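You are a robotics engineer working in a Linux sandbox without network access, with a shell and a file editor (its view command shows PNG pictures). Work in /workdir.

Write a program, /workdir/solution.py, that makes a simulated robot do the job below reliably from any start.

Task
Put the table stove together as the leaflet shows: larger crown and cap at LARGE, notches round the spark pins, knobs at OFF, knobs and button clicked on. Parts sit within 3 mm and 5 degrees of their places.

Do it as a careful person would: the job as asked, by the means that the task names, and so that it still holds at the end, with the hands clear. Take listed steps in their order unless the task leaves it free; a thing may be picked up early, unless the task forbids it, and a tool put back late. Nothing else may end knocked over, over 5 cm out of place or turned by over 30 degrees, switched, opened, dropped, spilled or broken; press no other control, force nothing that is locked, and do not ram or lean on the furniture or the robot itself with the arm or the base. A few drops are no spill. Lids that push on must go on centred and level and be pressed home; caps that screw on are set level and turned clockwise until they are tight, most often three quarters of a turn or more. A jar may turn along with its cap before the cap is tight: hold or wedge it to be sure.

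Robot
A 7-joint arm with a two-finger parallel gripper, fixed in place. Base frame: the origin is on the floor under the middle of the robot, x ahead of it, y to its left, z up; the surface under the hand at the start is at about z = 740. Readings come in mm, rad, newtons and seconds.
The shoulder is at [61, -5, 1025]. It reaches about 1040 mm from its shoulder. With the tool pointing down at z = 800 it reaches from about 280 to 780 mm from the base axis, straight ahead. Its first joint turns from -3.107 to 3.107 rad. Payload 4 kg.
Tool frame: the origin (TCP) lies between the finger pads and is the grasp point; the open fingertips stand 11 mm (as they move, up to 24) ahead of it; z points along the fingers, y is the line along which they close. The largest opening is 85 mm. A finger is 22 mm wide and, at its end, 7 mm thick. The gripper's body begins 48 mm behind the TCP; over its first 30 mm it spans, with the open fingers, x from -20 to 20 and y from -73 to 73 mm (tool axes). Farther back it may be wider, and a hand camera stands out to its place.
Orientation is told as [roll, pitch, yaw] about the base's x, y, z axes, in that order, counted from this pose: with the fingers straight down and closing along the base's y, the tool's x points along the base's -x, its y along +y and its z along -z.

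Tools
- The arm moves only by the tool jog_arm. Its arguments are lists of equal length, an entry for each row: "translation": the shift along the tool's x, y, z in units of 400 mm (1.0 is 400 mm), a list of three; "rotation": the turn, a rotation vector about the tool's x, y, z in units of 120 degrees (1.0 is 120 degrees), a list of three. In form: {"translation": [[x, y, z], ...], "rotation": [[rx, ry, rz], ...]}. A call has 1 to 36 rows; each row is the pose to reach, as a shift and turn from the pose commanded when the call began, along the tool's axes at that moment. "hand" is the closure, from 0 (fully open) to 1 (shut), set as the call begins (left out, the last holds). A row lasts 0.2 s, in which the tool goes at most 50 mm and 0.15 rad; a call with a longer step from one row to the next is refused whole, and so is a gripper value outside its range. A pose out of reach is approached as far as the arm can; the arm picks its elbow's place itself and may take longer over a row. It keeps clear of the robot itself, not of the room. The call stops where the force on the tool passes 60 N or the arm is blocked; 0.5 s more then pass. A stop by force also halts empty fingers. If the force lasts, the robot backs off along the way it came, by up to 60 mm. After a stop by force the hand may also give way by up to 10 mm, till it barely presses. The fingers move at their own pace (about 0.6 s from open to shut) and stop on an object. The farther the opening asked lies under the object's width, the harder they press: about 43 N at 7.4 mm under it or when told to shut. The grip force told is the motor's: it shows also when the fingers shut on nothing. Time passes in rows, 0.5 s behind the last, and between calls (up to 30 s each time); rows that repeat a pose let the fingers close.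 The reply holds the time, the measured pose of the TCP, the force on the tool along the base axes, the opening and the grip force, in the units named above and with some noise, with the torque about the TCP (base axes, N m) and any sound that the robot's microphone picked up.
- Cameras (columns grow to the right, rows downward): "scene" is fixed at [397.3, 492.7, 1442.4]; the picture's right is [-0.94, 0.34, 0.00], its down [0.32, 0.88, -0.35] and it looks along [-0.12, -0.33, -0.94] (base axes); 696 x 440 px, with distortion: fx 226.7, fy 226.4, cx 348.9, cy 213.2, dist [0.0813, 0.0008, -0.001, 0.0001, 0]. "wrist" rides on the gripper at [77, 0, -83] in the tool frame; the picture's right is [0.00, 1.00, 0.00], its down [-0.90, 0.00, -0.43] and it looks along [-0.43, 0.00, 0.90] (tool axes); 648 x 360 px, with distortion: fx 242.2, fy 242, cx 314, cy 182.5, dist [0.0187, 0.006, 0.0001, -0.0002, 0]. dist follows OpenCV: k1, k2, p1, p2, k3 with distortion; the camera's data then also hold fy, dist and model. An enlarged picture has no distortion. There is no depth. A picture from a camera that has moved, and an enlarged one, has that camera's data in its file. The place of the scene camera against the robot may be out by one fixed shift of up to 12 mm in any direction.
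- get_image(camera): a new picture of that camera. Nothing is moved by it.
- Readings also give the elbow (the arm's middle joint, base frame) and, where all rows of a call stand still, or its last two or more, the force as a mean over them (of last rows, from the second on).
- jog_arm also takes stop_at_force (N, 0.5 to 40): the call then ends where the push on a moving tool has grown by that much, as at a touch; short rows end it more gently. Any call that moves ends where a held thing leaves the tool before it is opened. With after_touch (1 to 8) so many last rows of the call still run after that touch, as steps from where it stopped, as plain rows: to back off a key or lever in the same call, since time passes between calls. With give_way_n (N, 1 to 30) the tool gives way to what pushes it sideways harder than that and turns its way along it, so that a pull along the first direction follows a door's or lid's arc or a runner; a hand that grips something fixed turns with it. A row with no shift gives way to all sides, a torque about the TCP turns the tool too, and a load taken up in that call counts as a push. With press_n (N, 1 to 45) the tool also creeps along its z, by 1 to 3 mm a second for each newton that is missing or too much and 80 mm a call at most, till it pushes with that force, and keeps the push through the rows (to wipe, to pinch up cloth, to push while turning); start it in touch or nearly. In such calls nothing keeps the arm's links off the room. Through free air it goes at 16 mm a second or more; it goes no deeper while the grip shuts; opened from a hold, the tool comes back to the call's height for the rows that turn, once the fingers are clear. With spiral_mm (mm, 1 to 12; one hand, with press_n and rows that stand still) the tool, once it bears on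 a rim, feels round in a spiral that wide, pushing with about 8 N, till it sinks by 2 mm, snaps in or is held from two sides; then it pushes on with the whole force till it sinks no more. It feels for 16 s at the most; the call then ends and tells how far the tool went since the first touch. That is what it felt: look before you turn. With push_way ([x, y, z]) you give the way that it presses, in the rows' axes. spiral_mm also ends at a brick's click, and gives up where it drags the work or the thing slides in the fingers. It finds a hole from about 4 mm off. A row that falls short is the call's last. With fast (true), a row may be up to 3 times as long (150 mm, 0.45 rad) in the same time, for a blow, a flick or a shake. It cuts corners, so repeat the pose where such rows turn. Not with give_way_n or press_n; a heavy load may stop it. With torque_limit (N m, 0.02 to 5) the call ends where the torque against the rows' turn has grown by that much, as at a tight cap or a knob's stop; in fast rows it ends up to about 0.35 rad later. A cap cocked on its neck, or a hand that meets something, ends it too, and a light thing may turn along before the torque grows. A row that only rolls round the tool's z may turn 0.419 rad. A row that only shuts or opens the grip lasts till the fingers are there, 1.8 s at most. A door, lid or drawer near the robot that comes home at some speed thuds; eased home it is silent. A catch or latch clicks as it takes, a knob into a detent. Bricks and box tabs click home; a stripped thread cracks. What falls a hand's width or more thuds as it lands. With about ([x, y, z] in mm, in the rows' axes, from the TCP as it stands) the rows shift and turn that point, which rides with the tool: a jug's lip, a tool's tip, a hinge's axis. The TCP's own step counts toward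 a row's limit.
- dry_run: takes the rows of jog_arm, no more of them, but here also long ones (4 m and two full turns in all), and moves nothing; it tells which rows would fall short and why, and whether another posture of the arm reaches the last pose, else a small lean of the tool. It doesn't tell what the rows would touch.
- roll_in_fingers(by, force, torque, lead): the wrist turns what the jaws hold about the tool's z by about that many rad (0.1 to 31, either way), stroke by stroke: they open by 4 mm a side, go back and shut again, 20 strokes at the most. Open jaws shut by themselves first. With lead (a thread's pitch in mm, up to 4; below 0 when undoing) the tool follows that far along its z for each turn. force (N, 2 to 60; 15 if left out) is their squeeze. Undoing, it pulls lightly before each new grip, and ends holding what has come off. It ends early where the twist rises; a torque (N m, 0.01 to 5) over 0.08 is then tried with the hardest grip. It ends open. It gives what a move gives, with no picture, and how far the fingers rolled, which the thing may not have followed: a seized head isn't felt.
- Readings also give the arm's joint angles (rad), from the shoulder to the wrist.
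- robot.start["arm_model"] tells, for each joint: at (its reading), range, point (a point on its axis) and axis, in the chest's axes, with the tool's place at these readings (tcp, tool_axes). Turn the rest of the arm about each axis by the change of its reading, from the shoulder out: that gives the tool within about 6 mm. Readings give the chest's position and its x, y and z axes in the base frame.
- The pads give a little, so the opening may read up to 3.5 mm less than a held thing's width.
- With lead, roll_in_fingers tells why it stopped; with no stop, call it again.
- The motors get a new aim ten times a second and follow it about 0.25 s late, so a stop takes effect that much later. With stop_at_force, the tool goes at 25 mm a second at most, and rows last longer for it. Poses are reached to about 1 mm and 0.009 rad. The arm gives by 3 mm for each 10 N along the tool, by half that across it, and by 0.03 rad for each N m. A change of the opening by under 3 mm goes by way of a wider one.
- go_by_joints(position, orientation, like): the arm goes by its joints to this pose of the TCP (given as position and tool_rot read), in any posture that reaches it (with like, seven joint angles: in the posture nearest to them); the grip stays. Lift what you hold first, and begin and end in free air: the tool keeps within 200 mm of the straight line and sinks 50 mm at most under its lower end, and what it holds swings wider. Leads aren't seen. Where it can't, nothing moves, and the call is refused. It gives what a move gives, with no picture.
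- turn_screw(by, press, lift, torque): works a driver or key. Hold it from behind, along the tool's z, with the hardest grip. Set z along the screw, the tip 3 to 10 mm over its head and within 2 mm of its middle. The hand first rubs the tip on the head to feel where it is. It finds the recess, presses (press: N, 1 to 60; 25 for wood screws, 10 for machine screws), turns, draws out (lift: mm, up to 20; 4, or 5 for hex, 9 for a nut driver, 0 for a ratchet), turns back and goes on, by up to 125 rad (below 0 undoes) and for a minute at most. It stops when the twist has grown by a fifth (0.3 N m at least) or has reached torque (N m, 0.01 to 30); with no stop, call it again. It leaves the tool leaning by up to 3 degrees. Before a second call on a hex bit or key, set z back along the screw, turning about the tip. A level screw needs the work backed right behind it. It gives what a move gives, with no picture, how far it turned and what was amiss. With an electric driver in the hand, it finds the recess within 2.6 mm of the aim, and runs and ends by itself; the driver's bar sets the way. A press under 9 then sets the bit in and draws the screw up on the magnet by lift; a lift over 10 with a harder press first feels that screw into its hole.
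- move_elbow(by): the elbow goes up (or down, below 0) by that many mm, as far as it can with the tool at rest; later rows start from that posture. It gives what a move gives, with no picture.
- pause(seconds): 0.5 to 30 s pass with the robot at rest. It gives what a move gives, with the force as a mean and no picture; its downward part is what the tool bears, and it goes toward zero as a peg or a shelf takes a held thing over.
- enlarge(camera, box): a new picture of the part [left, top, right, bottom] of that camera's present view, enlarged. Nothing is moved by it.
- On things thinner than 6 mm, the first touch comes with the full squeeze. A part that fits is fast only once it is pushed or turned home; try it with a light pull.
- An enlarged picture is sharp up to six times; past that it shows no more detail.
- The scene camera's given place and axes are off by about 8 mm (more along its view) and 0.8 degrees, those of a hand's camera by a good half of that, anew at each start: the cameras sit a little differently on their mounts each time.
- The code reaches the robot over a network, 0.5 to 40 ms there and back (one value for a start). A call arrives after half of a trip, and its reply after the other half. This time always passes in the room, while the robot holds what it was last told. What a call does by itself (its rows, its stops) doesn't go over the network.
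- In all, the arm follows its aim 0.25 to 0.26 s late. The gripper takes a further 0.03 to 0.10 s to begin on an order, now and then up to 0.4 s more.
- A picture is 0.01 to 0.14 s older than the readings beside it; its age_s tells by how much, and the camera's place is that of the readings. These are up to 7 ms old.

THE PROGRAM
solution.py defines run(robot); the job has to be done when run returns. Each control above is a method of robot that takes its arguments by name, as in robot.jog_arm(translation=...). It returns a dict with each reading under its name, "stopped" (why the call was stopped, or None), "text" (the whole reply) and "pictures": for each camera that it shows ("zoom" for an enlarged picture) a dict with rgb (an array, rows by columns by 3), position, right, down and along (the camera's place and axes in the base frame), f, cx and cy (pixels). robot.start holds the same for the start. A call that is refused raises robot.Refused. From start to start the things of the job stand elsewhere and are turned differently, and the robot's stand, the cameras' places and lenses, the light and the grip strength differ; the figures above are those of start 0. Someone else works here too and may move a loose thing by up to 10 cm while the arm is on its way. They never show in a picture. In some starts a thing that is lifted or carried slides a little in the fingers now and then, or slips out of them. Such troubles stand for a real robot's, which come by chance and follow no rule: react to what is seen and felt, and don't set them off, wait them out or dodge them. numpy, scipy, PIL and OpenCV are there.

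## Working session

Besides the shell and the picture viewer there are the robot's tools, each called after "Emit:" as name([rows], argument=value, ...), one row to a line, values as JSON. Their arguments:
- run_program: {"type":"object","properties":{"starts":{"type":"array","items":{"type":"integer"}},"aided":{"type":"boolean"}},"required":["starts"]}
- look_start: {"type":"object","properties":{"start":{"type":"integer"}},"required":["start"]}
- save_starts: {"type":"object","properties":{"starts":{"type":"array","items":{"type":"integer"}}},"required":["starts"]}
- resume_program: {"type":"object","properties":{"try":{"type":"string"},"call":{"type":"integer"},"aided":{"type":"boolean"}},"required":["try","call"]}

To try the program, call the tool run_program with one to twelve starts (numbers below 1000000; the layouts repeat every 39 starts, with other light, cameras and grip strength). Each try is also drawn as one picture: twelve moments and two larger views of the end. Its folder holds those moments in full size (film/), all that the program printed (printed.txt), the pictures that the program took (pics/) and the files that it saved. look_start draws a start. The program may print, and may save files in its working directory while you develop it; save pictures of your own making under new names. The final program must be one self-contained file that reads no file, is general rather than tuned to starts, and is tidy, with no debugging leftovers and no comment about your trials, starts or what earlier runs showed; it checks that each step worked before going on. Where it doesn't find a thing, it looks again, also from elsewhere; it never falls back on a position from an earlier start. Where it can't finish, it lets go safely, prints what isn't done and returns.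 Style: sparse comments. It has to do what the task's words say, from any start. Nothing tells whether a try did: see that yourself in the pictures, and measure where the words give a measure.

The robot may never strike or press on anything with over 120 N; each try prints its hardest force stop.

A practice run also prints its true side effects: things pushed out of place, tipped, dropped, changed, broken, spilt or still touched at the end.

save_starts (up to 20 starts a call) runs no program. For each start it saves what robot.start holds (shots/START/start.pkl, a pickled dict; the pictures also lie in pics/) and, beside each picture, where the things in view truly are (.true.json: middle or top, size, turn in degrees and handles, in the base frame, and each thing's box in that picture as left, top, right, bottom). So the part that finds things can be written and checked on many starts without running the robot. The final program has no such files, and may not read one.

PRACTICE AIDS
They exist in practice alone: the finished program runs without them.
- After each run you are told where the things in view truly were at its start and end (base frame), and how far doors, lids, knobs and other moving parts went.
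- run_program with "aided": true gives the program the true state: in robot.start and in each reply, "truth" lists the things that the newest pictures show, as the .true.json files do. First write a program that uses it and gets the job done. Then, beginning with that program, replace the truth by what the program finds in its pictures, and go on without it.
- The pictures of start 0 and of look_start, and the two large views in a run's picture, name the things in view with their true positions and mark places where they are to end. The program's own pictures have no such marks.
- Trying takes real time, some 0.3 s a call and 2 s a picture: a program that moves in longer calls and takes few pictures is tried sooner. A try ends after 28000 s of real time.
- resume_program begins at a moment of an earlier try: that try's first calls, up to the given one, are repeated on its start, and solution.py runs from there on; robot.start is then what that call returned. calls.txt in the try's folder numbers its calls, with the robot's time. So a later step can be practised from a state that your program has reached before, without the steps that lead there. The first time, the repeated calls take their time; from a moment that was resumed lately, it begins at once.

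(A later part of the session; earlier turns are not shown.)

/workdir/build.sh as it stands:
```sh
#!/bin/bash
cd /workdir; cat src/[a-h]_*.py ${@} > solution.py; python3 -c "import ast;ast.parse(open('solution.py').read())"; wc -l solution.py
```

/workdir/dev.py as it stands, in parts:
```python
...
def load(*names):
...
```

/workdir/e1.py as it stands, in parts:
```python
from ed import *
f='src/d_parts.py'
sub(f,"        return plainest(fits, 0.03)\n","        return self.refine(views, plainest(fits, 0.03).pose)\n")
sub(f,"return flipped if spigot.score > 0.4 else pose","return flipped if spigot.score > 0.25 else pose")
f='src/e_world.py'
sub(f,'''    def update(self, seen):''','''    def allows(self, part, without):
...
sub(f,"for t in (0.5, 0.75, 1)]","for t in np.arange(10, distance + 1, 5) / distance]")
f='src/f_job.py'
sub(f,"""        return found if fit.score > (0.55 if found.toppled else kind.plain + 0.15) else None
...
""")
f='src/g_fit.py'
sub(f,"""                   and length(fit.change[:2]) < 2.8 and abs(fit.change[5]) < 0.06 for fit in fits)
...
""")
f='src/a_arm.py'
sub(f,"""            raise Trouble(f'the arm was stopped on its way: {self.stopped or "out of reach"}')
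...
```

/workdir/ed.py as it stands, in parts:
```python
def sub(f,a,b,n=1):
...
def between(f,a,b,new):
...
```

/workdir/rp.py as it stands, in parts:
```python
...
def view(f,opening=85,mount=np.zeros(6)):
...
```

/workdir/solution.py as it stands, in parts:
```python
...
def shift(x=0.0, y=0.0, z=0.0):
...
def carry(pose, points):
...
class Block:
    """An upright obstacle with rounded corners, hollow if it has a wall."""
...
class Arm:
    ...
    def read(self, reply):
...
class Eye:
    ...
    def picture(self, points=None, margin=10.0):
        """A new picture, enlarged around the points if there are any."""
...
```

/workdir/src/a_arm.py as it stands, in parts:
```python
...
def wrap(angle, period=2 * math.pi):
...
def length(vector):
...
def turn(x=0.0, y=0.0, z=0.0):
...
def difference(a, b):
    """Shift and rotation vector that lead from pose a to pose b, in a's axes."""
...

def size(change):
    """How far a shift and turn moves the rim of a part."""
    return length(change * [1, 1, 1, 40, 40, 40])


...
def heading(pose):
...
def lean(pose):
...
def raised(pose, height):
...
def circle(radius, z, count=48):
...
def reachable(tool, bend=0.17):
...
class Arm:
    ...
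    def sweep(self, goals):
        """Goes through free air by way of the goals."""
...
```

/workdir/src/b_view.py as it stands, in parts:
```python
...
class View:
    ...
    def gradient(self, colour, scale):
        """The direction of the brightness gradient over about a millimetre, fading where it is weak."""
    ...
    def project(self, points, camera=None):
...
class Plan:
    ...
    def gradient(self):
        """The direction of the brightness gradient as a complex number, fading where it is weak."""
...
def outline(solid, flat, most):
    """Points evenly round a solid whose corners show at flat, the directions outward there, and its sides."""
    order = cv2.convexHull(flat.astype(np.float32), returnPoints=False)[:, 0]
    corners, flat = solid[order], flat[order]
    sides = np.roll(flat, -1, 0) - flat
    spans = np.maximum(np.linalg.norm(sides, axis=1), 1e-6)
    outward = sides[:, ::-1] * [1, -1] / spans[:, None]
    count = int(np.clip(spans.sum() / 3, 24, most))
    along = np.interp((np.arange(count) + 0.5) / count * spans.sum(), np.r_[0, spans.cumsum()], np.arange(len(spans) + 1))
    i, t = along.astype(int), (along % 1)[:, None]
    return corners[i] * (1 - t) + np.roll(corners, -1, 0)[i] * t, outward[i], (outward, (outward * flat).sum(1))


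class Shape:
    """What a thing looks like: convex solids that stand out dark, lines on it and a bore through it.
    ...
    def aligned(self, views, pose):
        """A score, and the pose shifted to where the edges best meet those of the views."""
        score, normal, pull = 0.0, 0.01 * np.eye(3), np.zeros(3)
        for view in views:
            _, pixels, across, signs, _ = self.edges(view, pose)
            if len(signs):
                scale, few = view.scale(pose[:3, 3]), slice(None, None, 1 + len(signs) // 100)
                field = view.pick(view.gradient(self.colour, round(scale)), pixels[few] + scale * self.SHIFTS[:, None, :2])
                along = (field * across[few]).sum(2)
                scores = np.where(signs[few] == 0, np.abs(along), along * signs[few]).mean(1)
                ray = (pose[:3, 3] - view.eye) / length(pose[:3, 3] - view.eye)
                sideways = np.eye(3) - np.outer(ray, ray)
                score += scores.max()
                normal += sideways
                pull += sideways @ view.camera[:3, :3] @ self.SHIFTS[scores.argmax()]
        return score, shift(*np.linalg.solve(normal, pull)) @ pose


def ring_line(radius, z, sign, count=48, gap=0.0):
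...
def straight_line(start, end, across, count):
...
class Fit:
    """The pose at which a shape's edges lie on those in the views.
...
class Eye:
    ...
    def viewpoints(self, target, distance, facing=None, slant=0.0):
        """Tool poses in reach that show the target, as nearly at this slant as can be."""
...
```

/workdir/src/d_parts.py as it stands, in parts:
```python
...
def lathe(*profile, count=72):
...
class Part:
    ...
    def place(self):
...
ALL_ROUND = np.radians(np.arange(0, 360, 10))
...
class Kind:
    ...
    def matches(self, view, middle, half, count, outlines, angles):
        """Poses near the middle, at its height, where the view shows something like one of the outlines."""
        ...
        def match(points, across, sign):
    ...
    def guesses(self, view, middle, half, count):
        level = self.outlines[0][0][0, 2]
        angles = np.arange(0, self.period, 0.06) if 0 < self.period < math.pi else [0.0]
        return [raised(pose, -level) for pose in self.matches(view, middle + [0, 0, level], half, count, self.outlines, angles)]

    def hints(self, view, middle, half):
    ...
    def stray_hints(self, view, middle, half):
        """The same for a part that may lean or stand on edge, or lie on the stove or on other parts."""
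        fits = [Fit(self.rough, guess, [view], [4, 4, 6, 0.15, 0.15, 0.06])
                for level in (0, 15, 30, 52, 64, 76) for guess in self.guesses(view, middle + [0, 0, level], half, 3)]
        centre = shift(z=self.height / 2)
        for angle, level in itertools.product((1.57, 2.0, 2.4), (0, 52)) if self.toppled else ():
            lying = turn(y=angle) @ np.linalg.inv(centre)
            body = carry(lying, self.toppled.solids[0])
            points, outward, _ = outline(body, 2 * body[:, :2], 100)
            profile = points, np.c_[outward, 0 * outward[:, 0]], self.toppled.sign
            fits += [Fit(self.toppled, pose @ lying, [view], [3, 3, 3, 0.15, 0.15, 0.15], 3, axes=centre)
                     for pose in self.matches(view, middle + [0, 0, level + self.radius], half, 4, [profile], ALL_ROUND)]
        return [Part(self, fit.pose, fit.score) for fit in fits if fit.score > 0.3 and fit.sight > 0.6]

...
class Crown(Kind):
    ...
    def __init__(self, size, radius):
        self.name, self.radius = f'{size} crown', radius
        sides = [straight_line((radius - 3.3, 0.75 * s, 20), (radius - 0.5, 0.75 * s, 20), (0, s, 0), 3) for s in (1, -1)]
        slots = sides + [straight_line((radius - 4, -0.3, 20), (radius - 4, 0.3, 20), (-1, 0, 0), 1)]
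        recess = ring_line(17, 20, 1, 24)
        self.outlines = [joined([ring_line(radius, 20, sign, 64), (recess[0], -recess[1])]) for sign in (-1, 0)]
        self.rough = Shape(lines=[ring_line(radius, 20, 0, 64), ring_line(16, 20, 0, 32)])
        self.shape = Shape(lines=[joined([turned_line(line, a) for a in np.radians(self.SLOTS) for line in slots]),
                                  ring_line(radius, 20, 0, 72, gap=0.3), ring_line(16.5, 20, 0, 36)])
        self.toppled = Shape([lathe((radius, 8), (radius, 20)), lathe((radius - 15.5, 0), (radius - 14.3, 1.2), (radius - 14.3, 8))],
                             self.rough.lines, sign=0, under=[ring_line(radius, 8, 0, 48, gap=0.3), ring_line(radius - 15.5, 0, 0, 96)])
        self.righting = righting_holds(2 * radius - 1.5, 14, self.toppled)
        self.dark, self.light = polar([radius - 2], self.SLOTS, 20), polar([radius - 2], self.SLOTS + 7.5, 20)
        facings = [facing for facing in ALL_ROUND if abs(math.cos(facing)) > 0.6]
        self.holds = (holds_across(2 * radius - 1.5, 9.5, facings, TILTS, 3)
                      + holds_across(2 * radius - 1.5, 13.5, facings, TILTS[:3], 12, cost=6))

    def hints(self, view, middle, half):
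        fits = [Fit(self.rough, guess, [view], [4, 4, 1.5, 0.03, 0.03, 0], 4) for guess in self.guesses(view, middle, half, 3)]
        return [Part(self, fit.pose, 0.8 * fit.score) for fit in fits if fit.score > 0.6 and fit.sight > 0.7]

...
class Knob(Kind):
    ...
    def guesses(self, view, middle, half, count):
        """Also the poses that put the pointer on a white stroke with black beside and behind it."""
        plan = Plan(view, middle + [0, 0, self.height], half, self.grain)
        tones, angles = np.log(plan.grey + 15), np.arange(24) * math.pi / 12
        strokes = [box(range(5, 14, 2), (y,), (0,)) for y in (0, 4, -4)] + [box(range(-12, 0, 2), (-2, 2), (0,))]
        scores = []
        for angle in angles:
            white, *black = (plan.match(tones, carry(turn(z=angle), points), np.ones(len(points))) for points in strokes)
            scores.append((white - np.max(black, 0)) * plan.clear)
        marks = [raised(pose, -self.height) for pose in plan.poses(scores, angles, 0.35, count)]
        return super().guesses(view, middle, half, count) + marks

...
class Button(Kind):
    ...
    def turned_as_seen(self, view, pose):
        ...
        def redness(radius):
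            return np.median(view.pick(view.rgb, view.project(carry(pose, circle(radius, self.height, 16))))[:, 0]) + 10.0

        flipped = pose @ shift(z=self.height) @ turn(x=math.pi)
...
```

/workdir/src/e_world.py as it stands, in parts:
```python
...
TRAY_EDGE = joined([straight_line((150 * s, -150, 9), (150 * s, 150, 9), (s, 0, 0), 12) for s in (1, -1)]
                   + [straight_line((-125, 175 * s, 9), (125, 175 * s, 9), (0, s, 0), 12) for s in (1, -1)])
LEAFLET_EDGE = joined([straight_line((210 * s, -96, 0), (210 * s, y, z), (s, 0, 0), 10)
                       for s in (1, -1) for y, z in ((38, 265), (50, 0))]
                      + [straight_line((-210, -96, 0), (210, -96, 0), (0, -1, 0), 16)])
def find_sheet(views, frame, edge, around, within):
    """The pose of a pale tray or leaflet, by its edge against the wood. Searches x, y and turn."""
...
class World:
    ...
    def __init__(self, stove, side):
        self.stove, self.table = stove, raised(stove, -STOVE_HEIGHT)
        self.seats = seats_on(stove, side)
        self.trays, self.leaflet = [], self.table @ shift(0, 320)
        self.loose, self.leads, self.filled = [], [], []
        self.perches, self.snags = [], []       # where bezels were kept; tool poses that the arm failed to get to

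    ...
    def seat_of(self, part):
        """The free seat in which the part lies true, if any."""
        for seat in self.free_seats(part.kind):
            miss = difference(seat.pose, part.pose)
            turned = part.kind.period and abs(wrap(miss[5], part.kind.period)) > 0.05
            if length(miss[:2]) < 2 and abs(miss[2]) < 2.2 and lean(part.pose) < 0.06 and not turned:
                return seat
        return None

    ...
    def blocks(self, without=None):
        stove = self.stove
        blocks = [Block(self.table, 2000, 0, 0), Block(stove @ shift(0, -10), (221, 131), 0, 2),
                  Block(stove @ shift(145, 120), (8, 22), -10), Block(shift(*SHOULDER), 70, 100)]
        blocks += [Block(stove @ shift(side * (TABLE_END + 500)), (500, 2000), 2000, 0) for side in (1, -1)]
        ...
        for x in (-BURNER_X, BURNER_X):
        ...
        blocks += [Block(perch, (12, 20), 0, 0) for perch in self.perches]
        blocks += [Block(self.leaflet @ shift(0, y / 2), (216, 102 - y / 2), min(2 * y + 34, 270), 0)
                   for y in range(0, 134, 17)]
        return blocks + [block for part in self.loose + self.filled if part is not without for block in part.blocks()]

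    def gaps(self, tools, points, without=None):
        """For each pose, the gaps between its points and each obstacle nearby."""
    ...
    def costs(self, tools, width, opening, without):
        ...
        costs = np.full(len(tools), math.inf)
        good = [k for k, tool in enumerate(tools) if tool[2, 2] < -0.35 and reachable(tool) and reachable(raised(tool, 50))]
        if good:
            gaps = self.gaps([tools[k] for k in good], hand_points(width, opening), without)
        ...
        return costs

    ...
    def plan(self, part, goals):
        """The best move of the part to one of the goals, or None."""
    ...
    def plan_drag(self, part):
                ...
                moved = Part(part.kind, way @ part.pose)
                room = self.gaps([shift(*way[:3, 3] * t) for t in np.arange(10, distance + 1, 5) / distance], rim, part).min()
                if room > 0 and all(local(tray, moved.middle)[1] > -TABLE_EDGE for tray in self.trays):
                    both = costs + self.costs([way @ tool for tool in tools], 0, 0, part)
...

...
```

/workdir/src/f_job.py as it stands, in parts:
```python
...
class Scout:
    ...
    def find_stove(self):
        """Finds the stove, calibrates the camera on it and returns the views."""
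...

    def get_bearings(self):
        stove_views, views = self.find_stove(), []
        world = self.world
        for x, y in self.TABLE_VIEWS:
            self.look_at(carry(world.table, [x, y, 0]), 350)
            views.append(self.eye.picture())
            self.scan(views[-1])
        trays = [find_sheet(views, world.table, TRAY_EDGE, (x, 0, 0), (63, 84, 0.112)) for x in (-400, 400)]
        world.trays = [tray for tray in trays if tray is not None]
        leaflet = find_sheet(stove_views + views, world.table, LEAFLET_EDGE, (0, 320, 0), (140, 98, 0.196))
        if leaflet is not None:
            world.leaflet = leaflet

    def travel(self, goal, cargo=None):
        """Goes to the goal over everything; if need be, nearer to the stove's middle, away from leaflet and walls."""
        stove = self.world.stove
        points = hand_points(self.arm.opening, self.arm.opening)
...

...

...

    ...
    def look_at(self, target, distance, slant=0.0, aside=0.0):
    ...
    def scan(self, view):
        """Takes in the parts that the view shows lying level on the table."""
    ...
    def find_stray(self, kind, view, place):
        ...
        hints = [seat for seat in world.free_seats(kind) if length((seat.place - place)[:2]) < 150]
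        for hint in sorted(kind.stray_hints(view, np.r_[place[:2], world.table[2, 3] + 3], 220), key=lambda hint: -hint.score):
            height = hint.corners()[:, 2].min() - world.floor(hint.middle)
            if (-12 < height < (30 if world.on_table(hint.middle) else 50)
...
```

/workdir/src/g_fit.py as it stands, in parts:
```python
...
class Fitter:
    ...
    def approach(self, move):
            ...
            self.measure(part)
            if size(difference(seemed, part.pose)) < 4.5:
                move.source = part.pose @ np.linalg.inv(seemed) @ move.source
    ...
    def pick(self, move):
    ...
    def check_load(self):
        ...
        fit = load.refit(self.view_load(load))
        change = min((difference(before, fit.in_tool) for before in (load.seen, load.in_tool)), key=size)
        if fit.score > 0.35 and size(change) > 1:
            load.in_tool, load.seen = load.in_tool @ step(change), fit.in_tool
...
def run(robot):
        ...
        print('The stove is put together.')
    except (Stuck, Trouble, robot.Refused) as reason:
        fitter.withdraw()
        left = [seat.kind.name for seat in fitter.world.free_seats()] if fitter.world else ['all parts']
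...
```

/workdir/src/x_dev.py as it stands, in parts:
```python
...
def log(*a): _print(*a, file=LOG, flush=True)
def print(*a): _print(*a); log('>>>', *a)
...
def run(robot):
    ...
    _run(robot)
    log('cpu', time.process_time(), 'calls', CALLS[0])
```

```bash
cd /workdir; sed -n 248,312p runs/035_start140/log.txt | cut -c1-220; grep -n "knob" runs/035_start132/log.txt | grep -E "down|home|is_seated|slide" | cut -c1-200
```

```text
230 measure<approach large cap score 0.99 sight 1.00 swell -0.1 [-0.3 -0.2  0.2 -1.   2.4  0. ] [513.3 320.5 743.6] lean 0.6 
230 measure<approach large cap score 0.98 sight 1.00 swell -0.1 [ 0. -0. -0.  0. -0.  0.] [513.3 320.5 743.6] lean 0.6 
230 measure<approach large cap score 0.98 sight 1.00 swell 0.0 [ 0.1  0.1 -0.  -0.   0.   0. ] [513.3 320.6 743.7] lean 0.0 
  231 jog {'translation': 2} [511.7 320.3 812.7] [ 0.52  0.82 -0.17  1.41  0.15  0.92  0.15] [-0.5  0.4  0.1] 72.1 0.1 
  232 jog {'translation': 10, 'stop_at_force': 4} [513.3 320.9 767.1] [ 0.53  0.9  -0.16  1.43  0.17  0.83  0.14] [ 0.3 -0.6 -0.3] 72.1 0.0 
  233 jog {'translation': 4, 'hand': 0.4541176470588235} [513.3 320.8 767.2] [ 0.53  0.9  -0.15  1.43  0.17  0.83  0.14] [ 0.9 -0.6  1. ] 59.3 20.8 
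234 pick<fill large cap score 0.91 sight 0.76 swell 0.0 [ 0.6 -0.2 -0.1  0.8  0.2  0. ] [512.9 321.1 744.1] lean 0.8 
234 pick<fill large cap score 0.91 sight 0.76 swell 0.0 [-0.  -0.  -0.   0.1  0.   0. ] [512.9 321.1 744.1] lean 0.8 
234 pick<fill large cap score 0.91 sight 0.76 swell 0.0 [-0.  -0.  -0.1  0.1  0.1  0. ] [512.9 321.1 744. ] lean 0.9 
234 pick<fill large cap score 0.91 sight 0.76 swell 0.0 [-0.  -0.  -0.   0.1  0.   0. ] [512.9 321.1 744.1] lean 0.8 
  235 jog {'translation': 3} [513.3 321.2 798.5] [ 0.52  0.85 -0.17  1.42  0.16  0.89  0.15] [ 0.  -0.8 -1.8] 59.3 20.4 
  236 jog {'translation': 9} [456.2 151.5 881.3] [ 0.33  0.47 -0.07  1.83  0.06  0.84 -0.03] [ 1.  -0.4 -0.3] 46.7 0.0 stopped in row 9: the held thing left the tool; the commande
>>> Trying again: the arm was stopped on its way: stopped in row 9: the held thing left the tool; the commanded pose is now the measured one.
  237 jog {'translation': 2} [455.4 153.5 901.5] [ 0.33  0.44 -0.07  1.81  0.05  0.9  -0.03] [-0.2  0.4  0.3] 46.7 0.1 
  238 jog {'translation': 5} [ 413.3  139.1 1016.9] [ 0.3   0.14 -0.08  1.81  0.02  1.1  -0.02] [-0.7  1.   0.3] 46.7 0.0 
240 stray1 large cap score 0.26 sight 1.00 swell -0.0 [-0.1  0.  -0.  -0.   0.1 -0.1] [440.3 146.5 814.3] lean 62.6 
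241 stray1 large cap score 0.71 sight 1.00 swell 0.1 [ 0.   0.2  0.  -0.   0.  -0. ] [381.2 243.9 786.2] lean 75.8 
242 stray1 large cap score 0.88 sight 1.00 swell -0.1 [ 0.1  0.2 -0.5 -0.  -0.  -0.2] [486.7 208.1 798.1] lean 14.7 
243 stray1 large cap score 0.66 sight 1.00 swell 0.7 [-0.2 -0.1  0.  -0.   0.  -0. ] [415.7 241.3 799.4] lean 73.1 
244 stray1 large cap score 0.58 sight 1.00 swell 0.7 [-0.3  0.   0.  -0.   0.   0. ] [470.9 260.8 773.8] lean 104.3 
245 stray1 large cap score 0.37 sight 1.00 swell -0.0 [ 0.1 -0.1 -0.1  0.  -0.1 -0.2] [432.2 125.3 842.6] lean 45.4 
246 stray1 large cap score 0.62 sight 1.00 swell 0.1 [-0.2  0.3  0.  -0.  -0.   0.3] [456.2 247.  782.6] lean 73.5 
247 stray1 large cap score 0.40 sight 1.00 swell 0.0 [-0.1  0.3  0.  -0.5 -0.1  0. ] [451.3 110.5 832.5] lean 47.9 
  248 jog {'translation': 4} [431.  182.3 933.4] [ 0.36  0.28 -0.12  1.95  0.04  0.74 -0.04] [-0.4  0.  -0.1] 46.7 0.1 
  250 jog {'translation': 11} [486.6 211.6 945.8] [ 0.44  0.61 -0.28  1.4   0.38  1.35  0.75] [ 0.2 -0.3  0. ] 46.7 0.0 
  252 jog {'translation': 19} [489.8 205.9 945.4] [ 0.37  0.61  0.11  1.38 -0.27  1.35 -0.75] [-0.8 -0.4 -0.2] 46.7 0.0 
  253 jog {'translation': 2} [489.4 206.1 946.3] [ 0.37  0.59  0.12  1.41 -0.3   1.33 -0.81] [ 0.4  0.3 -0.5] 46.7 0.0 
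254 stray3 large cap score 0.82 sight 1.00 swell -0.1 [ 0.  -0.   0.   0.  -0.  -0.4] [486.8 208.  798.9] lean 15.0 
>>> search large cap stray
  255 jog {'translation': 12} [432.3 181.6 933.9] [ 0.39  0.27 -0.08  1.96  0.03  0.74 -0.03] [-0.5  0.4 -0.4] 46.7 0.1 
  257 jog {'translation': 12} [487.2 210.7 947.4] [ 0.46  0.61 -0.24  1.4   0.36  1.35  0.77] [-0.4  0.2  1.2] 46.7 0.1 
  259 jog {'translation': 19} [488.9 205.7 946.9] [ 0.41  0.61  0.17  1.38 -0.3   1.37 -0.73] [-0.2  0.  -0.1] 46.7 0.0 
  260 jog {'translation': 2} [489.4 205.8 946.9] [ 0.41  0.59  0.18  1.41 -0.33  1.35 -0.79] [ 0.  -0.3  0.2] 46.7 0.1 
261 stray3 large cap score 0.83 sight 1.00 swell -0.1 [ 0.  0. -0.  0. -0.  0.] [486.6 207.8 798.7] lean 15.0 
  262 jog {'translation': 4, 'hand': 0.15999999999999992} [489.4 205.8 947. ] [ 0.41  0.59  0.18  1.41 -0.33  1.34 -0.79] [ 0.7 -0.5  0.5] 71.9 0.1 
  263 jog {'translation': 16} [488.9 213.5 872.3] [ 0.49  0.72 -0.11  1.42  0.23  1.23  0.33] [-0.1 -0.3  0.4] 71.9 0.1 
264 measure<approach large cap score 0.79 sight 1.00 swell -0.2 [ 0.  -0.1  0.3 -0.1  0.1  0. ] [486.7 207.8 799. ] lean 15.1 
264 measure<approach large cap score 0.66 sight 1.00 swell 0.0 [-0. -0. -0. -0.  0.  0.] [486.6 207.7 799. ] lean 15.1 
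  265 jog {'translation': 2} [488.3 212.9 867.7] [ 0.49  0.73 -0.11  1.43  0.24  1.21  0.33] [-0.1  0.3  0.1] 71.9 0.0 
  266 jog {'translation': 10, 'stop_at_force': 4} [488.4 213.1 821.7] [ 0.5   0.79 -0.1   1.47  0.25  1.11  0.3 ] [-0.8  0.2  0.9] 71.5 0.1 
  267 jog {'translation': 4, 'hand': 0.4541176470588235} [488.8 213.5 822. ] [ 0.5   0.8  -0.1   1.46  0.25  1.12  0.31] [-0.4  0.   0.3] 59.2 21.1 
268 pick<fill large cap score 0.64 sight 0.76 swell 0.2 [ 0.5 -0.1 -0.1  0.7  0.6  0. ] [486.  208.3 799. ] lean 15.7 
268 pick<fill large cap score 0.62 sight 0.76 swell 0.2 [-0.   0.  -0.1  0.2  0.   0. ] [486.  208.3 798.9] lean 15.7 
268 pick<fill large cap score 0.71 sight 0.77 swell 0.2 [-0.3  0.  -0.4  0.2  0.8  0. ] [485.8 208.  798.8] lean 16.5 
268 pick<fill large cap score 0.62 sight 0.76 swell 0.2 [-0.   0.  -0.1  0.2  0.   0. ] [486.  208.3 798.9] lean 15.7 
  269 jog {'translation': 3} [489.  214.  851.6] [ 0.5   0.76 -0.11  1.43  0.24  1.19  0.32] [ 0.3 -0.3 -2.1] 59.2 20.6 
  270 jog {'translation': 8} [451.5 137.  876.2] [ 0.33  0.46 -0.01  1.87  0.02  0.81 -0.01] [ 0.3 -0.1 -1.2] 59.2 20.9 
271 check_load<g large cap score 0.79 sight 0.77 swell 0.2 [-0.  -0.1 -0.1 -0.6 -0.  -0. ] [451.2 137.  852.1] lean 1.1 
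271 check_load<g large cap score 0.80 sight 0.76 swell 0.2 [ 0.2 -0.   0.4 -0.6 -0.6  0. ] [451.5 137.1 852.6] lean 0.6 
271 check_load<g large cap score 0.79 sight 0.77 swell 0.2 [-0.  -0.1 -0.1 -0.6 -0.  -0. ] [451.2 137.  852.1] lean 1.1 
slide large cap [-0. -0.  0.  0. -0.  0.] 59.2
  272 jog {'translation': 2} [450.7 137.3 871.9] [ 0.33  0.46 -0.01  1.88  0.02  0.8  -0.01] [ 0.8  0.2 -1.5] 59.2 20.8 
  273 jog {'translation': 11, 'stop_at_force': 6} [450.9 137.1 843. ] [ 0.33  0.52 -0.01  1.91  0.02  0.71 -0.01] [-0.7  0.4  4.5] 59.2 21.0 
down large cap [ 0.6  0.2  0.4 -0.   0.3  0.3] False [-0.7  0.4  4.5]
home large cap True [ 0.6  0.2  0.4 -0.   0.3  0.3] []
  274 jog {'translation': 4, 'hand': 0.15999999999999992} [450.9 137.1 843. ] [ 0.33  0.52 -0.01  1.91  0.02  0.71 -0.01] [-0.1 -0.4 -0.3] 71.5 0.2 
  275 jog {'translation': 3} [448.5 137.2 885.5] [ 0.33  0.44 -0.02  1.87  0.02  0.83 -0.01] [-0.3  0.3 -0.6] 71.5 0.1 
seated large cap
  277 jog {'translation': 13} [ 509.7 -251.7  872.7] [-0.37  0.56  0.22  1.72 -0.19  0.7   0.17] [-0.2  0.9  0.3] 71.5 0.0 
278 recognise<examine small cap score 1.00 sight 1.00 swell 0.0 [ 0.3  0.1  0.4  0.8 -2.2  0.1] [ 567.  -284.3  743.6] lean 3.8 
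  279 jog {'translation': 4, 'hand': 0.25411764705882356} [ 509.6 -251.8  872.7] [-0.37  0.56  0.22  1.72 -0.19  0.7   0.17] [-0.8  0.1  1. ] 63.9 0.1 
  280 jog {'translation': 7} [ 566.4 -284.8  819. ] [-0.32  0.83  0.35  1.4  -0.32  0.9  -0.31] [-0.3 -0.3 -0.2] 63.9 0.1 
281 measure<approach small cap score 0.86 sight 1.00 swell -0.0 [-0.3  0.6  0.2  4.9  2.8  0. ] [ 566.7 -283.8  743.7] lean 2.7 
281 measure<approach small cap score 0.70 sight 1.00 swell 0.1 [ 0. -0.  0. -0. -0.  0.] [ 566.8 -283.8  743.7] lean 2.7 
281 measure<approach small cap score 0.67 sight 1.00 swell -0.3 [-0.1  0.2 -0.1  0.  -0.  -0. ] [ 566.6 -283.5  743.7] lean 0.0 
284:slide knob bezel [ 0.  0.  0.  0. -0.  0.] 40.9
287:down knob bezel [ 0.   0.5  2.2 -0.  -0.  -0. ] True [-0.3 -0.3  0.4]
291:slide knob bezel [ 0.  0.  0.  0. -0.  0.] 40.9
294:home knob bezel True [ 0.1  0.5 -0.7  0.  -0.2 -0. ] []
297:214 is_seated<g knob bezel score 0.74 sight 1.00 swell 0.0 [-0.6  0.   0.  -0.   0.  -0. ] [220.5 349.8 794.6] lean 0.0 
318:slide knob bezel [ 0. -0.  0.  0.  0.  0.] 40.9
321:down knob bezel [-0.3 -0.8 -0.8 -0.2 -0.2 -0.2] False [-0.5 -0.8  1.1]
322:home knob bezel True [-0.3 -0.8 -0.8 -0.2 -0.2 -0.2] []
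325:231 is_seated<g knob bezel score 0.74 sight 1.00 swell 0.0 [-0.1  0.1  0.  -0.   0.  -0. ] [376.5 193.8 794.6] lean 0.0 
346:slide knob [-0.  0.  0. -0.  0. -0.] 8.7
349:down knob [-0.  -0.1  9.3  0.2 -0.1  0.1] True [ 0.3 -1.2  0. ]
353:slide knob [ 1.  -0.3  1.1 -0.8  0.   0.1] 8.7
357:home knob True [ 1.2 -0.9  1.7 -0.7  0.1  0.3] ['snap']
380:slide knob [-0.6 -0.5  0.5  0.1  0.1 -2.6] 32.9
383:down knob [ 0.2 -0.4  9.3 -0.1  0.1  0. ] True [-0.3 -0.7 -0.7]
387:slide knob [ 0.8  0.6 -0.6 -0.3 -0.3  2. ] 32.9
391:home knob True [ 0.5 -0.3 -0.8  0.3 -1.   2.1] ['snap']
```

```bash
cd /workdir; ls shots | wc -l; ls shots/0 shots/0/pics; python3 - <<'E'
import json,glob,math,numpy as np
d=json.load(open(glob.glob('shots/0/pics/*scene*.true.json')[0]))
things=d if isinstance(d,list) else d.get('things',d)
for t in things: print({k:v for k,v in t.items() if k!='box'})
E
grep -l find_sheet t*.py; cat src/x_collect.py | head -60; cat data.py
```

```text
39
shots/0:
pics
start.pkl

shots/0/pics:
000_scene.json
000_scene.png
000_scene.true.json
000_wrist.json
000_wrist.png
000_wrist.true.json
{'name': 'table stove', 'centre': [445.0, 84.0, 780.0], 'size': [440.0, 280.0, 80.0], 'yaw': -89.0, 'tilt': 0, 'foot_top_z': [740.0, 820.0]}
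{'name': 'drip pan', 'centre': [361.0, 550.0, 751.0], 'size': [112.0, 112.0, 14.0], 'yaw': -90.0, 'tilt': 0, 'foot_top_z': [744.0, 758.0]}
{'name': 'large notched crown', 'centre': [698.0, 349.0, 750.0], 'size': [56.0, 56.0, 20.0], 'yaw': -27.0, 'tilt': 0, 'foot_top_z': [740.0, 760.0]}
{'name': 'large flame cap', 'centre': [493.0, 377.0, 750.0], 'size': [60.0, 60.0, 12.0], 'yaw': -90.0, 'tilt': 0, 'foot_top_z': [744.0, 755.0]}
{'name': 'square pan support', 'centre': [541.0, 527.0, 767.0], 'size': [172.0, 172.0, 47.0], 'yaw': -90.0, 'tilt': 0, 'foot_top_z': [744.0, 791.0]}
{'name': 'knob bezel', 'centre': [405.0, 370.0, 753.0], 'size': [39.0, 41.0, 5.0], 'yaw': -90.0, 'tilt': 0, 'foot_top_z': [751.0, 756.0]}
{'name': 'drip pan', 'centre': [352.0, -405.0, 751.0], 'size': [112.0, 112.0, 14.0], 'yaw': 39.0, 'tilt': 0, 'foot_top_z': [744.0, 758.0]}
{'name': 'small notched crown', 'centre': [673.0, -226.0, 750.0], 'size': [48.0, 48.0, 20.0], 'yaw': 169.0, 'tilt': 0, 'foot_top_z': [740.0, 760.0]}
{'name': 'small flame cap', 'centre': [539.0, -224.0, 750.0], 'size': [52.0, 52.0, 12.0], 'yaw': -122.0, 'tilt': 0, 'foot_top_z': [744.0, 755.0]}
{'name': 'square pan support', 'centre': [540.0, -364.0, 767.0], 'size': [172.0, 172.0, 47.0], 'yaw': -89.0, 'tilt': 0, 'foot_top_z': [744.0, 791.0]}
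{'name': 'knob bezel', 'centre': [403.0, -208.0, 753.0], 'size': [39.0, 41.0, 5.0], 'yaw': -89.0, 'tilt': 0, 'foot_top_z': [751.0, 756.0]}
{'name': 'pointer knob', 'centre': [410.0, 433.0, 756.0], 'size': [33.0, 33.0, 25.0], 'yaw': -148.0, 'tilt': 0, 'foot_top_z': [744.0, 769.0]}
{'name': 'pointer knob', 'centre': [344.0, -210.0, 756.0], 'size': [33.0, 33.0, 25.0], 'yaw': 75.0, 'tilt': 0, 'foot_top_z': [744.0, 769.0]}
{'name': 'spark button', 'centre': [414.0, -276.0, 751.0], 'size': [18.0, 18.0, 14.0], 'yaw': 110.0, 'tilt': 0, 'foot_top_z': [744.0, 758.0]}
{'name': 'small burner tray', 'centre': [464.0, -313.0, 745.0], 'size': [300.0, 350.0, 11.0], 'yaw': -89.0, 'tilt': 0, 'foot_top_z': [740.0, 751.0]}
{'name': 'stove leaflet', 'centre': [774.0, 68.0, 873.0], 'size': [420.0, 193.0, 265.0], 'yaw': -85.0, 'tilt': 0, 'foot_top_z': [740.0, 1005.0]}
t7.py

import pickle, time
def run(robot):
    log_calls(robot)
    arm = Arm(robot); eye = Eye(arm)
    rec = []; truth = {}
    for name in ('get_image', 'enlarge'):
        def hook(f):
            def g(**kw):
                r = f(**kw)
                for t in r.get('truth', []): truth[(t['name'], tuple(t['centre']))] = t
                g.last = r; LAST[0] = r
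                return r
            return g
        setattr(robot, name, hook(getattr(robot, name)))
    LAST = [None]
    def keep(tag, v):
        rec.append((tag, list(LAST[0]['pictures'].values())[0], v.tool, v.opening)); return v
    plate = 740 + STOVE_HEIGHT
    stove = None
    for k, az in enumerate((0.45, 0.0, 0.9, -0.5)):
        target = np.array([60 + 470 * math.cos(az), 470 * math.sin(az), plate])
        goal = next(eye.viewpoints(target, 380, slant=0.1))
        arm.settle(goal) if k == 0 else arm.sweep([goal])
        v = keep('first', eye.picture())
        pl = ring_places(v, target); stove = stove_from_rings(pl)[0]
        print('first', az, len(pl), stove is not None)
        if stove is not None: break
    views = []
    back = heading(stove) + math.pi / 2
    for x, y, facing, slant in ((0, 40, 0, 0.1), (-130, 20, 1.57, 0), (-100, 20, 1.57, 0.6), (-110, 50, 0, -0.3), (110, 50, 0, 0.45), (100, 20, -1.57, 0.6), (130, 20, -1.57, 0)):
        goal = next(eye.viewpoints(carry(stove, [x, y, 0]), 280, back + facing, slant), None)
        if goal is None: print('no view', facing, slant); continue
        arm.sweep([goal])
        views.append(keep('cal', eye.picture()))
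    eye.mount, stove = calibrate(views, stove)
    print('mount', eye.mount.round(4), stove[:3, 3].round(2), round(math.degrees(heading(stove)), 2))
    for x, y in ((-420, 130), (-400, -120), (0, -170), (400, -120), (420, 130)):
        goal = next(eye.viewpoints(carry(stove, [x, y, -STOVE_HEIGHT]), 350))
        arm.sweep([goal]); keep('survey', eye.picture())
    things = [t for t in truth.values() if 'size' in t and not any(w in t['name'] for w in ('tray', 'leaflet', 'cloth', 'stove'))]
    things.sort(key=lambda t: -local(stove, t['centre'])[0])
    for t in things:
        c = np.array(t['centre']); s = np.array(t['size']) / 2
        pts = c + box((-s[0], s[0]), (-s[1], s[1]), (-s[2], s[2]))
        goal = next(eye.viewpoints(c, 240 if s[0] < 80 else 300))
        try:
            arm.sweep([raised(arm.aim, 20), goal]); keep(('wide', t), eye.picture()); keep(('top', t), eye.picture(pts))
            goal = next(eye.viewpoints(c, 240 if s[0] < 80 else 300, slant=0.5), None)
            arm.sweep([goal]); keep(('side', t), eye.picture(pts))
        except Trouble as e: print(e, t['name'], posture(goal).round(2), arm.joints)
    pickle.dump(dict(rec=rec, truth=list(truth.values()), mount=eye.mount, stove=stove), open('data.pkl', 'wb'))
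    print('cpu', time.process_time())
from dev import *
def kind_of(t):
    n=t['name']
    for w,k in (('pan support','support'),('drip','pan'),('large notched','crownL'),('small notched','crownS'),('large flame','capL'),('small flame','capS'),('bezel','bezel'),('pointer','knob'),('button','button')):
        if w in n: return k
def datasets(pat='runs/01[45]_*/data.pkl'):
    for f in sorted(glob.glob(pat)):
        yield f.split('/')[1],pickle.load(open(f,'rb'))
def true_pose(t):
    k=kind_of(t); a=np.radians(t['yaw']+(90 if k=='knob' else 0)); T=np.eye(4); T[:2,:2]=[[np.cos(a),-np.sin(a)],[np.sin(a),np.cos(a)]]
    T[:3,3]=[*t['centre'][:2],t['foot_top_z'][0]]; return T
def kinds(g): return dict(pan=g['PAN'],support=g['SUPPORT'],crownL=g['CROWNS']['large'],crownS=g['CROWNS']['small'],capL=g['CAPS']['large'],capS=g['CAPS']['small'],bezel=g['BEZEL'],knob=g['KNOB'],button=g['BUTTON'])
```

```bash
cd /workdir; python3 - <<'E'
import json,glob,math,numpy as np
L=[];T=[];S=[]
for s in range(39):
    th={}
    for f in glob.glob(f'shots/{s}/pics/*.true.json'):
        d=json.load(open(f)); d=d if isinstance(d,list) else d.get('things',d)
        for t in d: th[t['name']]=t
    st=th.get('table stove')
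    if not st: print(s,'no stove'); continue
    a=math.radians(st['yaw']); R=np.array([[math.cos(a),-math.sin(a)],[math.sin(a),math.cos(a)]])
    S.append([*st['centre'][:2],st['yaw']])
    for n,t in th.items():
        if 'leaflet' in n or 'tray' in n:
            p=(np.array(t['centre'][:2])-st['centre'][:2])@R
            (L if 'leaflet' in n else T).append([*p,t['yaw']-st['yaw']])
L=np.array(L);T=np.array(T);S=np.array(S)
print(len(L),L.min(0),L.max(0)); T[:,0]=abs(T[:,0]); print(len(T),T.min(0),T.max(0)); print(S.min(0),S.max(0))
E
cat t7.py | head -30; ls runs/*/data.pkl | wc -l; cat dev.py
```

```text
16 [-50.81668198 263.85263746  -6.        ] [ 89.41821339 356.92943156   6.        ]
26 [388.         -29.82847064  -2.        ] [401.00873538  33.           3.        ]
[293. -73. -93.] [585. 484. -43.]
from data import *
load('a_arm','b_view','c_stove','d_parts','e_world')
import time
ims=[]
def dots(v,im,T,C):
    for u in v.project(carry(T,C[0])): cv2.circle(im,tuple(u.round().astype(int).tolist()),1,(0,255,0),-1)
for name,d in datasets():
    t0=time.time(); st=d['stove']; tb=raised(st,-STOVE_HEIGHT)
    V=[View(p,d['mount'],tool,op) for tag,p,tool,op in d['rec'] if tag in('survey','cal')]
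    S=[find_sheet(V[-5:],tb,TRAY_EDGE,(s*400,0,0),(63,84,.112)) for s in(-1,1)]+[find_sheet(V,tb,LEAFLET_EDGE,(0,320,0),(140,98,.196))]
    out=[]
    for T,w in zip(S,('large burner','small burner','leaflet')):
        t=[t for t in d['truth'] if w in t['name']]
        out.append(None if T is None else (np.r_[T[:2,3]-t[0]['centre'][:2],math.degrees(heading(T))-t[0]['yaw']].round(1).tolist() if t else '?'))
    print(name,out,round(time.time()-t0,1))
    if '22' in name:
        for v in (V[-5],V[-1],V[2],V[0],V[4],V[-2]):
            im=overlay(v)
            for T,C in zip(S,(TRAY_EDGE,TRAY_EDGE,LEAFLET_EDGE)): dots(v,im,T,C)
            ims.append(im)
mont(ims,'v/b.png',3)
10
import json,pickle,glob,sys,os
def load(*names):
    g=sys._getframe(1).f_globals
    for n in names: exec(compile(open(f'/workdir/src/{n}.py').read(),f'/workdir/src/{n}.py','exec'),g)
import numpy as np, cv2
from mont import mont
np.set_printoptions(precision=2,suppress=True,linewidth=190)
def picfile(f):
    p=json.load(open(f[:-4]+'.json')); p['rgb']=cv2.imread(f)[...,::-1].copy(); return p
def overlay(v,items=(),scale=1,mask=True,crop=None):
    im=v.rgb[...,::-1].copy()
    if mask:
        e=v.clear!=cv2.erode(v.clear,np.ones((2,2))); im[e]=(255,120,0)
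    im=cv2.resize(im,None,fx=scale,fy=scale,interpolation=cv2.INTER_CUBIC)
    for k,(sh,pose,*lab) in enumerate(items):
        col=[(0,255,0),(0,0,255),(255,0,255),(255,255,0),(0,255,255)][k%5]
        px=sh.edges(v,pose)[1]
        for u in px: cv2.circle(im,tuple(((u+.5)*scale*16-8).astype(int).tolist()),9,col,-1,cv2.LINE_AA,4)
        if lab and len(px): cv2.putText(im,str(lab[0]),tuple((px.min(0)*scale).astype(int).tolist()),0,0.45,col,1)
    return im
```

```bash
cd /workdir; cat ed.py; python3 - <<'E'
from ed import *
sub('src/e_world.py','''        self.trays, self.leaflet = [], self.table @ shift(0, 320)
''','''        self.trays, self.leaflet = [], None
''')
sub('src/e_world.py','''        blocks += [Block(self.leaflet @ shift(0, y / 2), (216, 102 - y / 2), min(2 * y + 34, 270), 0)
                   for y in range(0, 134, 17)]
        return blocks + [block for part in self.loose + self.filled if part is not without for block in part.blocks()]
''','''        # Till the leaflet has been seen, the hand keeps out of the whole room behind the stove.
        slope, half = (self.table @ shift(0, 260), 330) if self.leaflet is None else (self.leaflet, 216)
        blocks += [Block(slope @ shift(0, y / 2), (half, 102 - y / 2), min(2 * y + 34, 270), 0)
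                   for y in range(0, 134, 17)]
        return blocks + [block for part in self.loose + self.filled if part is not without for block in part.blocks()]
''')
between('src/f_job.py','    def get_bearings(self):','    def travel(self','''    def get_bearings(self):
        """Finds the stove, the trays, the leaflet and the parts that show at a glance."""
        stove_views, views = self.find_stove(), []
        world = self.world
        for aside in (0.0, 0.8):
            for x, y in self.TABLE_VIEWS:
                self.look_at(carry(world.table, [x, y, 0]), 350, aside=aside)
                views.append(self.eye.picture())
                self.scan(views[-1])
            trays = [find_sheet(views, world.table, TRAY_EDGE, (x, 0, 0), (63, 84, 0.112)) for x in (-400, 400)]
            world.trays = [tray for tray in trays if tray is not None]
            world.leaflet = find_sheet(stove_views + views, world.table, LEAFLET_EDGE, (0, 320, 0), (140, 98, 0.196))
            if len(world.trays) == len(trays) and world.leaflet is not None:
                return

''')
E
sed -n 36,58p src/f_job.py
cat > lint.py <<'E'
import ast,sys,collections,re
src=open('solution.py').read(); tree=ast.parse(src)
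for i,l in enumerate(src.split('\n'),1):
    if len(l)>120: print('long',i,len(l),l.strip()[:70])
    if l!=l.rstrip(): print('trail',i)
loads=collections.Counter()
for n in ast.walk(tree):
    if isinstance(n,ast.Name) and isinstance(n.ctx,ast.Load): loads[n.id]+=1
    if isinstance(n,ast.Attribute) and isinstance(n.ctx,ast.Load): loads[n.attr]+=1
top=set()
for n in tree.body:
    if isinstance(n,(ast.FunctionDef,ast.ClassDef)): top.add(n.name)
    if isinstance(n,ast.Assign):
        for t in ast.walk(n):
            if isinstance(t,ast.Name) and isinstance(t.ctx,ast.Store) and t.id.isupper(): top.add(t.id)
for n in ast.walk(tree):
    if isinstance(n,(ast.FunctionDef,ast.ClassDef)) and not loads[n.name] and not n.name.startswith('__'): print('unused def',n.name)
    if isinstance(n,ast.Attribute) and isinstance(n.ctx,ast.Store) and not loads[n.attr]: print('unused attr',n.attr,n.lineno)
    if isinstance(n,ast.Name) and isinstance(n.ctx,ast.Store) and not loads[n.id] and n.id!='_': print('unused name',n.id,n.lineno)
    if isinstance(n,ast.FunctionDef):
        L={x.id for x in ast.walk(n) if isinstance(x,ast.Name) and isinstance(x.ctx,ast.Load)}
        S={x.id for x in ast.walk(n) if isinstance(x,ast.Name) and isinstance(x.ctx,ast.Store)}|{a.arg for a in n.args.args}
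        for s in S-L-{'_','self'}: print('unused local',n.name,s,n.lineno)
        for s in S&top: print('shadow',n.name,s,n.lineno)
E
./build.sh; python3 lint.py
```

```text
def sub(f,a,b,n=1):
    s=open(f).read(); assert s.count(a)>=1,(f,a); assert n==0 or s.count(a)==n,(f,a,s.count(a)); open(f,'w').write(s.replace(a,b))
def between(f,a,b,new):
    s=open(f).read(); i=s.index(a); j=s.index(b,i); open(f,'w').write(s[:i]+new+s[j:])
                self.eye.mount, stove = found
                self.world = World(stove, large_side(views, stove))
                return views
        raise Stuck('the stove was not found')

    def get_bearings(self):
        """Finds the stove, the trays, the leaflet and the parts that show at a glance."""
        stove_views, views = self.find_stove(), []
        world = self.world
        for aside in (0.0, 0.8):
            for x, y in self.TABLE_VIEWS:
                self.look_at(carry(world.table, [x, y, 0]), 350, aside=aside)
                views.append(self.eye.picture())
                self.scan(views[-1])
            trays = [find_sheet(views, world.table, TRAY_EDGE, (x, 0, 0), (63, 84, 0.112)) for x in (-400, 400)]
            world.trays = [tray for tray in trays if tray is not None]
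            world.leaflet = find_sheet(stove_views + views, world.table, LEAFLET_EDGE, (0, 320, 0), (140, 98, 0.196))
            if len(world.trays) == len(trays) and world.leaflet is not None:
                return

    def travel(self, goal, cargo=None):
        """Goes to the goal over everything; if need be, nearer to the stove's middle, away from leaflet and walls."""
        stove = self.world.stove
1847 solution.py
long 458 122 along = np.interp((np.arange(count) + 0.5) / count * spans.sum(), np.r
long 517 123 field = view.pick(view.gradient(self.colour, round(scale)), pixels[few
long 876 128 return [raised(pose, -level) for pose in self.matches(view, middle + [
long 894 121 for pose in self.matches(view, middle + [0, 0, level + self.radius], h
long 945 122 sides = [straight_line((radius - 3.3, 0.75 * s, 20), (radius - 0.5, 0.
long 952 133 self.toppled = Shape([lathe((radius, 8), (radius, 20)), lathe((radius 
long 953 136 self.rough.lines, sign=0, under=[ring_line(radius, 8, 0, 48, gap=0.3),
long 961 127 fits = [Fit(self.rough, guess, [view], [4, 4, 1.5, 0.03, 0.03, 0], 4) 
long 1053 121 white, *black = (plan.match(tones, carry(turn(z=angle), points), np.on
long 1078 122 return np.median(view.pick(view.rgb, view.project(carry(pose, circle(r
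long 1253 124 good = [k for k, tool in enumerate(tools) if tool[2, 2] < -0.35 and re
long 1298 126 room = self.gaps([shift(*way[:3, 3] * t) for t in np.arange(10, distan
long 1350 124 for tool in self.eye.viewpoints(carry(stove, [x, y, 0]), 280, heading(
long 1467 127 for hint in sorted(kind.stray_hints(view, np.r_[place[:2], world.table
unused local find_sheet row 1106
shadow seats_on size 1127
unused def run
shadow poses size 441
shadow picture size 625
unused local turned_as_seen view 856
shadow __init__ size 943
shadow __init__ size 977
shadow seat_of turned 1177
```

```bash
cd /workdir; python3 - <<'E'
from ed import *
import re
# the module-level helper gets a name of its own
sub('src/a_arm.py','def size(change):','def extent(change):')
sub('src/g_fit.py','if size(difference(seemed','if extent(difference(seemed')
sub('src/g_fit.py','key=size)','key=extent)')
sub('src/g_fit.py','and size(change) > 1','and extent(change) > 1')
sub('src/x_dev.py','log(\'cpu\'','log(\'cpu\'')

sub('src/b_view.py','''    along = np.interp((np.arange(count) + 0.5) / count * spans.sum(), np.r_[0, spans.cumsum()], np.arange(len(spans) + 1))
''','''    distances = (np.arange(count) + 0.5) / count * spans.sum()
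    along = np.interp(distances, np.r_[0, spans.cumsum()], np.arange(len(spans) + 1))
''')
sub('src/b_view.py','''                field = view.pick(view.gradient(self.colour, round(scale)), pixels[few] + scale * self.SHIFTS[:, None, :2])
''','''                shifted = pixels[few] + scale * self.SHIFTS[:, None, :2]
                field = view.pick(view.gradient(self.colour, round(scale)), shifted)
''')
f='src/d_parts.py'
sub(f,'''        return [raised(pose, -level) for pose in self.matches(view, middle + [0, 0, level], half, count, self.outlines, angles)]
''','''        poses = self.matches(view, middle + [0, 0, level], half, count, self.outlines, angles)
        return [raised(pose, -level) for pose in poses]
''')
sub(f,'''            fits += [Fit(self.toppled, pose @ lying, [view], [3, 3, 3, 0.15, 0.15, 0.15], 3, axes=centre)
                     for pose in self.matches(view, middle + [0, 0, level + self.radius], half, 4, [profile], ALL_ROUND)]
''','''            poses = self.matches(view, middle + [0, 0, level + self.radius], half, 4, [profile], ALL_ROUND)
            fits += [Fit(self.toppled, pose @ lying, [view], [3, 3, 3, 0.15, 0.15, 0.15], 3, axes=centre)
                     for pose in poses]
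''')
sub(f,'''        sides = [straight_line((radius - 3.3, 0.75 * s, 20), (radius - 0.5, 0.75 * s, 20), (0, s, 0), 3) for s in (1, -1)]
        slots = sides + [straight_line((radius - 4, -0.3, 20), (radius - 4, 0.3, 20), (-1, 0, 0), 1)]
''','''        slot = [straight_line((radius - 3.3, 0.75 * s, 20), (radius - 0.5, 0.75 * s, 20), (0, s, 0), 3)
                for s in (1, -1)] + [straight_line((radius - 4, -0.3, 20), (radius - 4, 0.3, 20), (-1, 0, 0), 1)]
''')
sub(f,'for a in np.radians(self.SLOTS) for line in slots]),','for a in np.radians(self.SLOTS) for line in slot]),')
sub(f,'''        self.toppled = Shape([lathe((radius, 8), (radius, 20)), lathe((radius - 15.5, 0), (radius - 14.3, 1.2), (radius - 14.3, 8))],
                             self.rough.lines, sign=0, under=[ring_line(radius, 8, 0, 48, gap=0.3), ring_line(radius - 15.5, 0, 0, 96)])
''','''        neck = lathe((radius - 15.5, 0), (radius - 14.3, 1.2), (radius - 14.3, 8))
        self.toppled = Shape([lathe((radius, 8), (radius, 20)), neck], self.rough.lines, sign=0,
                             under=[ring_line(radius, 8, 0, 48, gap=0.3), ring_line(radius - 15.5, 0, 0, 96)])
''')
sub(f,'''        fits = [Fit(self.rough, guess, [view], [4, 4, 1.5, 0.03, 0.03, 0], 4) for guess in self.guesses(view, middle, half, 3)]
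''','''        fits = [Fit(self.rough, guess, [view], [4, 4, 1.5, 0.03, 0.03, 0], 4)
                for guess in self.guesses(view, middle, half, 3)]
''')
sub(f,'''            white, *black = (plan.match(tones, carry(turn(z=angle), points), np.ones(len(points))) for points in strokes)
''','''            white, *black = (plan.match(tones, carry(turn(z=angle), stroke), np.ones(len(stroke)))
                             for stroke in strokes)
''')
sub(f,'''            return np.median(view.pick(view.rgb, view.project(carry(pose, circle(radius, self.height, 16))))[:, 0]) + 10.0
''','''            pixels = view.project(carry(pose, circle(radius, self.height, 16)))
            return np.median(view.pick(view.rgb, pixels)[:, 0]) + 10.0
''')
f='src/e_world.py'
sub(f,'''        good = [k for k, tool in enumerate(tools) if tool[2, 2] < -0.35 and reachable(tool) and reachable(raised(tool, 50))]
''','''        good = [k for k, tool in enumerate(tools)
                if tool[2, 2] < -0.35 and reachable(tool) and reachable(raised(tool, 50))]
''')
sub(f,'''                room = self.gaps([shift(*way[:3, 3] * t) for t in np.arange(10, distance + 1, 5) / distance], rim, part).min()
''','''                path = [shift(*way[:3, 3] * t) for t in np.arange(10, distance + 1, 5) / distance]
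                room = self.gaps(path, rim, part).min()
''')
sub(f,'''            turned = part.kind.period and abs(wrap(miss[5], part.kind.period)) > 0.05
            if length(miss[:2]) < 2 and abs(miss[2]) < 2.2 and lean(part.pose) < 0.06 and not turned:
''','''            askew = part.kind.period and abs(wrap(miss[5], part.kind.period)) > 0.05
            if length(miss[:2]) < 2 and abs(miss[2]) < 2.2 and lean(part.pose) < 0.06 and not askew:
''')
f='src/f_job.py'
sub(f,'''            views = []
            for x, y, facing, slant in self.STOVE_VIEWS:
                for tool in self.eye.viewpoints(carry(stove, [x, y, 0]), 280, heading(stove) + math.pi / 2 + facing, slant):
                    self.arm.sweep([tool])
                    views.append(self.eye.picture())
                    break
''','''            views, back = [], heading(stove) + math.pi / 2
            for x, y, facing, slant in self.STOVE_VIEWS:
                tool = next(self.eye.viewpoints(carry(stove, [x, y, 0]), 280, back + facing, slant), None)
                if tool is not None:
                    self.arm.sweep([tool])
                    views.append(self.eye.picture())
''')
sub(f,'''        for hint in sorted(kind.stray_hints(view, np.r_[place[:2], world.table[2, 3] + 3], 220), key=lambda hint: -hint.score):
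''','''        middle = np.r_[place[:2], world.table[2, 3] + 3]
        for hint in sorted(kind.stray_hints(view, middle, 220), key=lambda hint: -hint.score):
''')
sub('src/g_fit.py','''    except (Stuck, Trouble, robot.Refused) as reason:
''','''    except Exception as reason:     # whatever it was, the hand has to end empty and clear
''')
E
./build.sh; python3 lint.py; grep -n "size(" src/x_*.py; python3 - <<'E'
import itertools,numpy as np,pickle
g={}; exec(open('/workdir/solution.py').read(),g)
class E(g['Eye']):
    def __init__(s): pass
e=E()
for d,b in itertools.product((380,460),(0.45,0,0.9,-0.5)):
    m=g['SHOULDER']*[1,1,0]+g['carry'](g['turn'](z=b),[470,0,794.6]); print(d,b,next(e.viewpoints(m,d),None) is not None,end='; ')
E
```

```text
1858 solution.py
unused local find_sheet row 1114
unused def run
unused local turned_as_seen view 858
380 0.45 True; 380 0 True; 380 0.9 True; 380 -0.5 True; 460 0.45 True; 460 0 True; 460 0.9 True; 460 -0.5 True; 
```

```bash
cd /workdir; cp -r src old/src_036; ./build.sh; grep -nE "open\(|log\(|truth|import " solution.py | grep -v "np.log"; md5sum solution.py
```

```text
1858 solution.py
6:import itertools
7:import math
9:import cv2
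10:import numpy as np
11:from scipy.optimize import least_squares
12:from scipy.spatial.transform import Rotation
f39dda95c1902c77279dd09d63fb5836  solution.py
```

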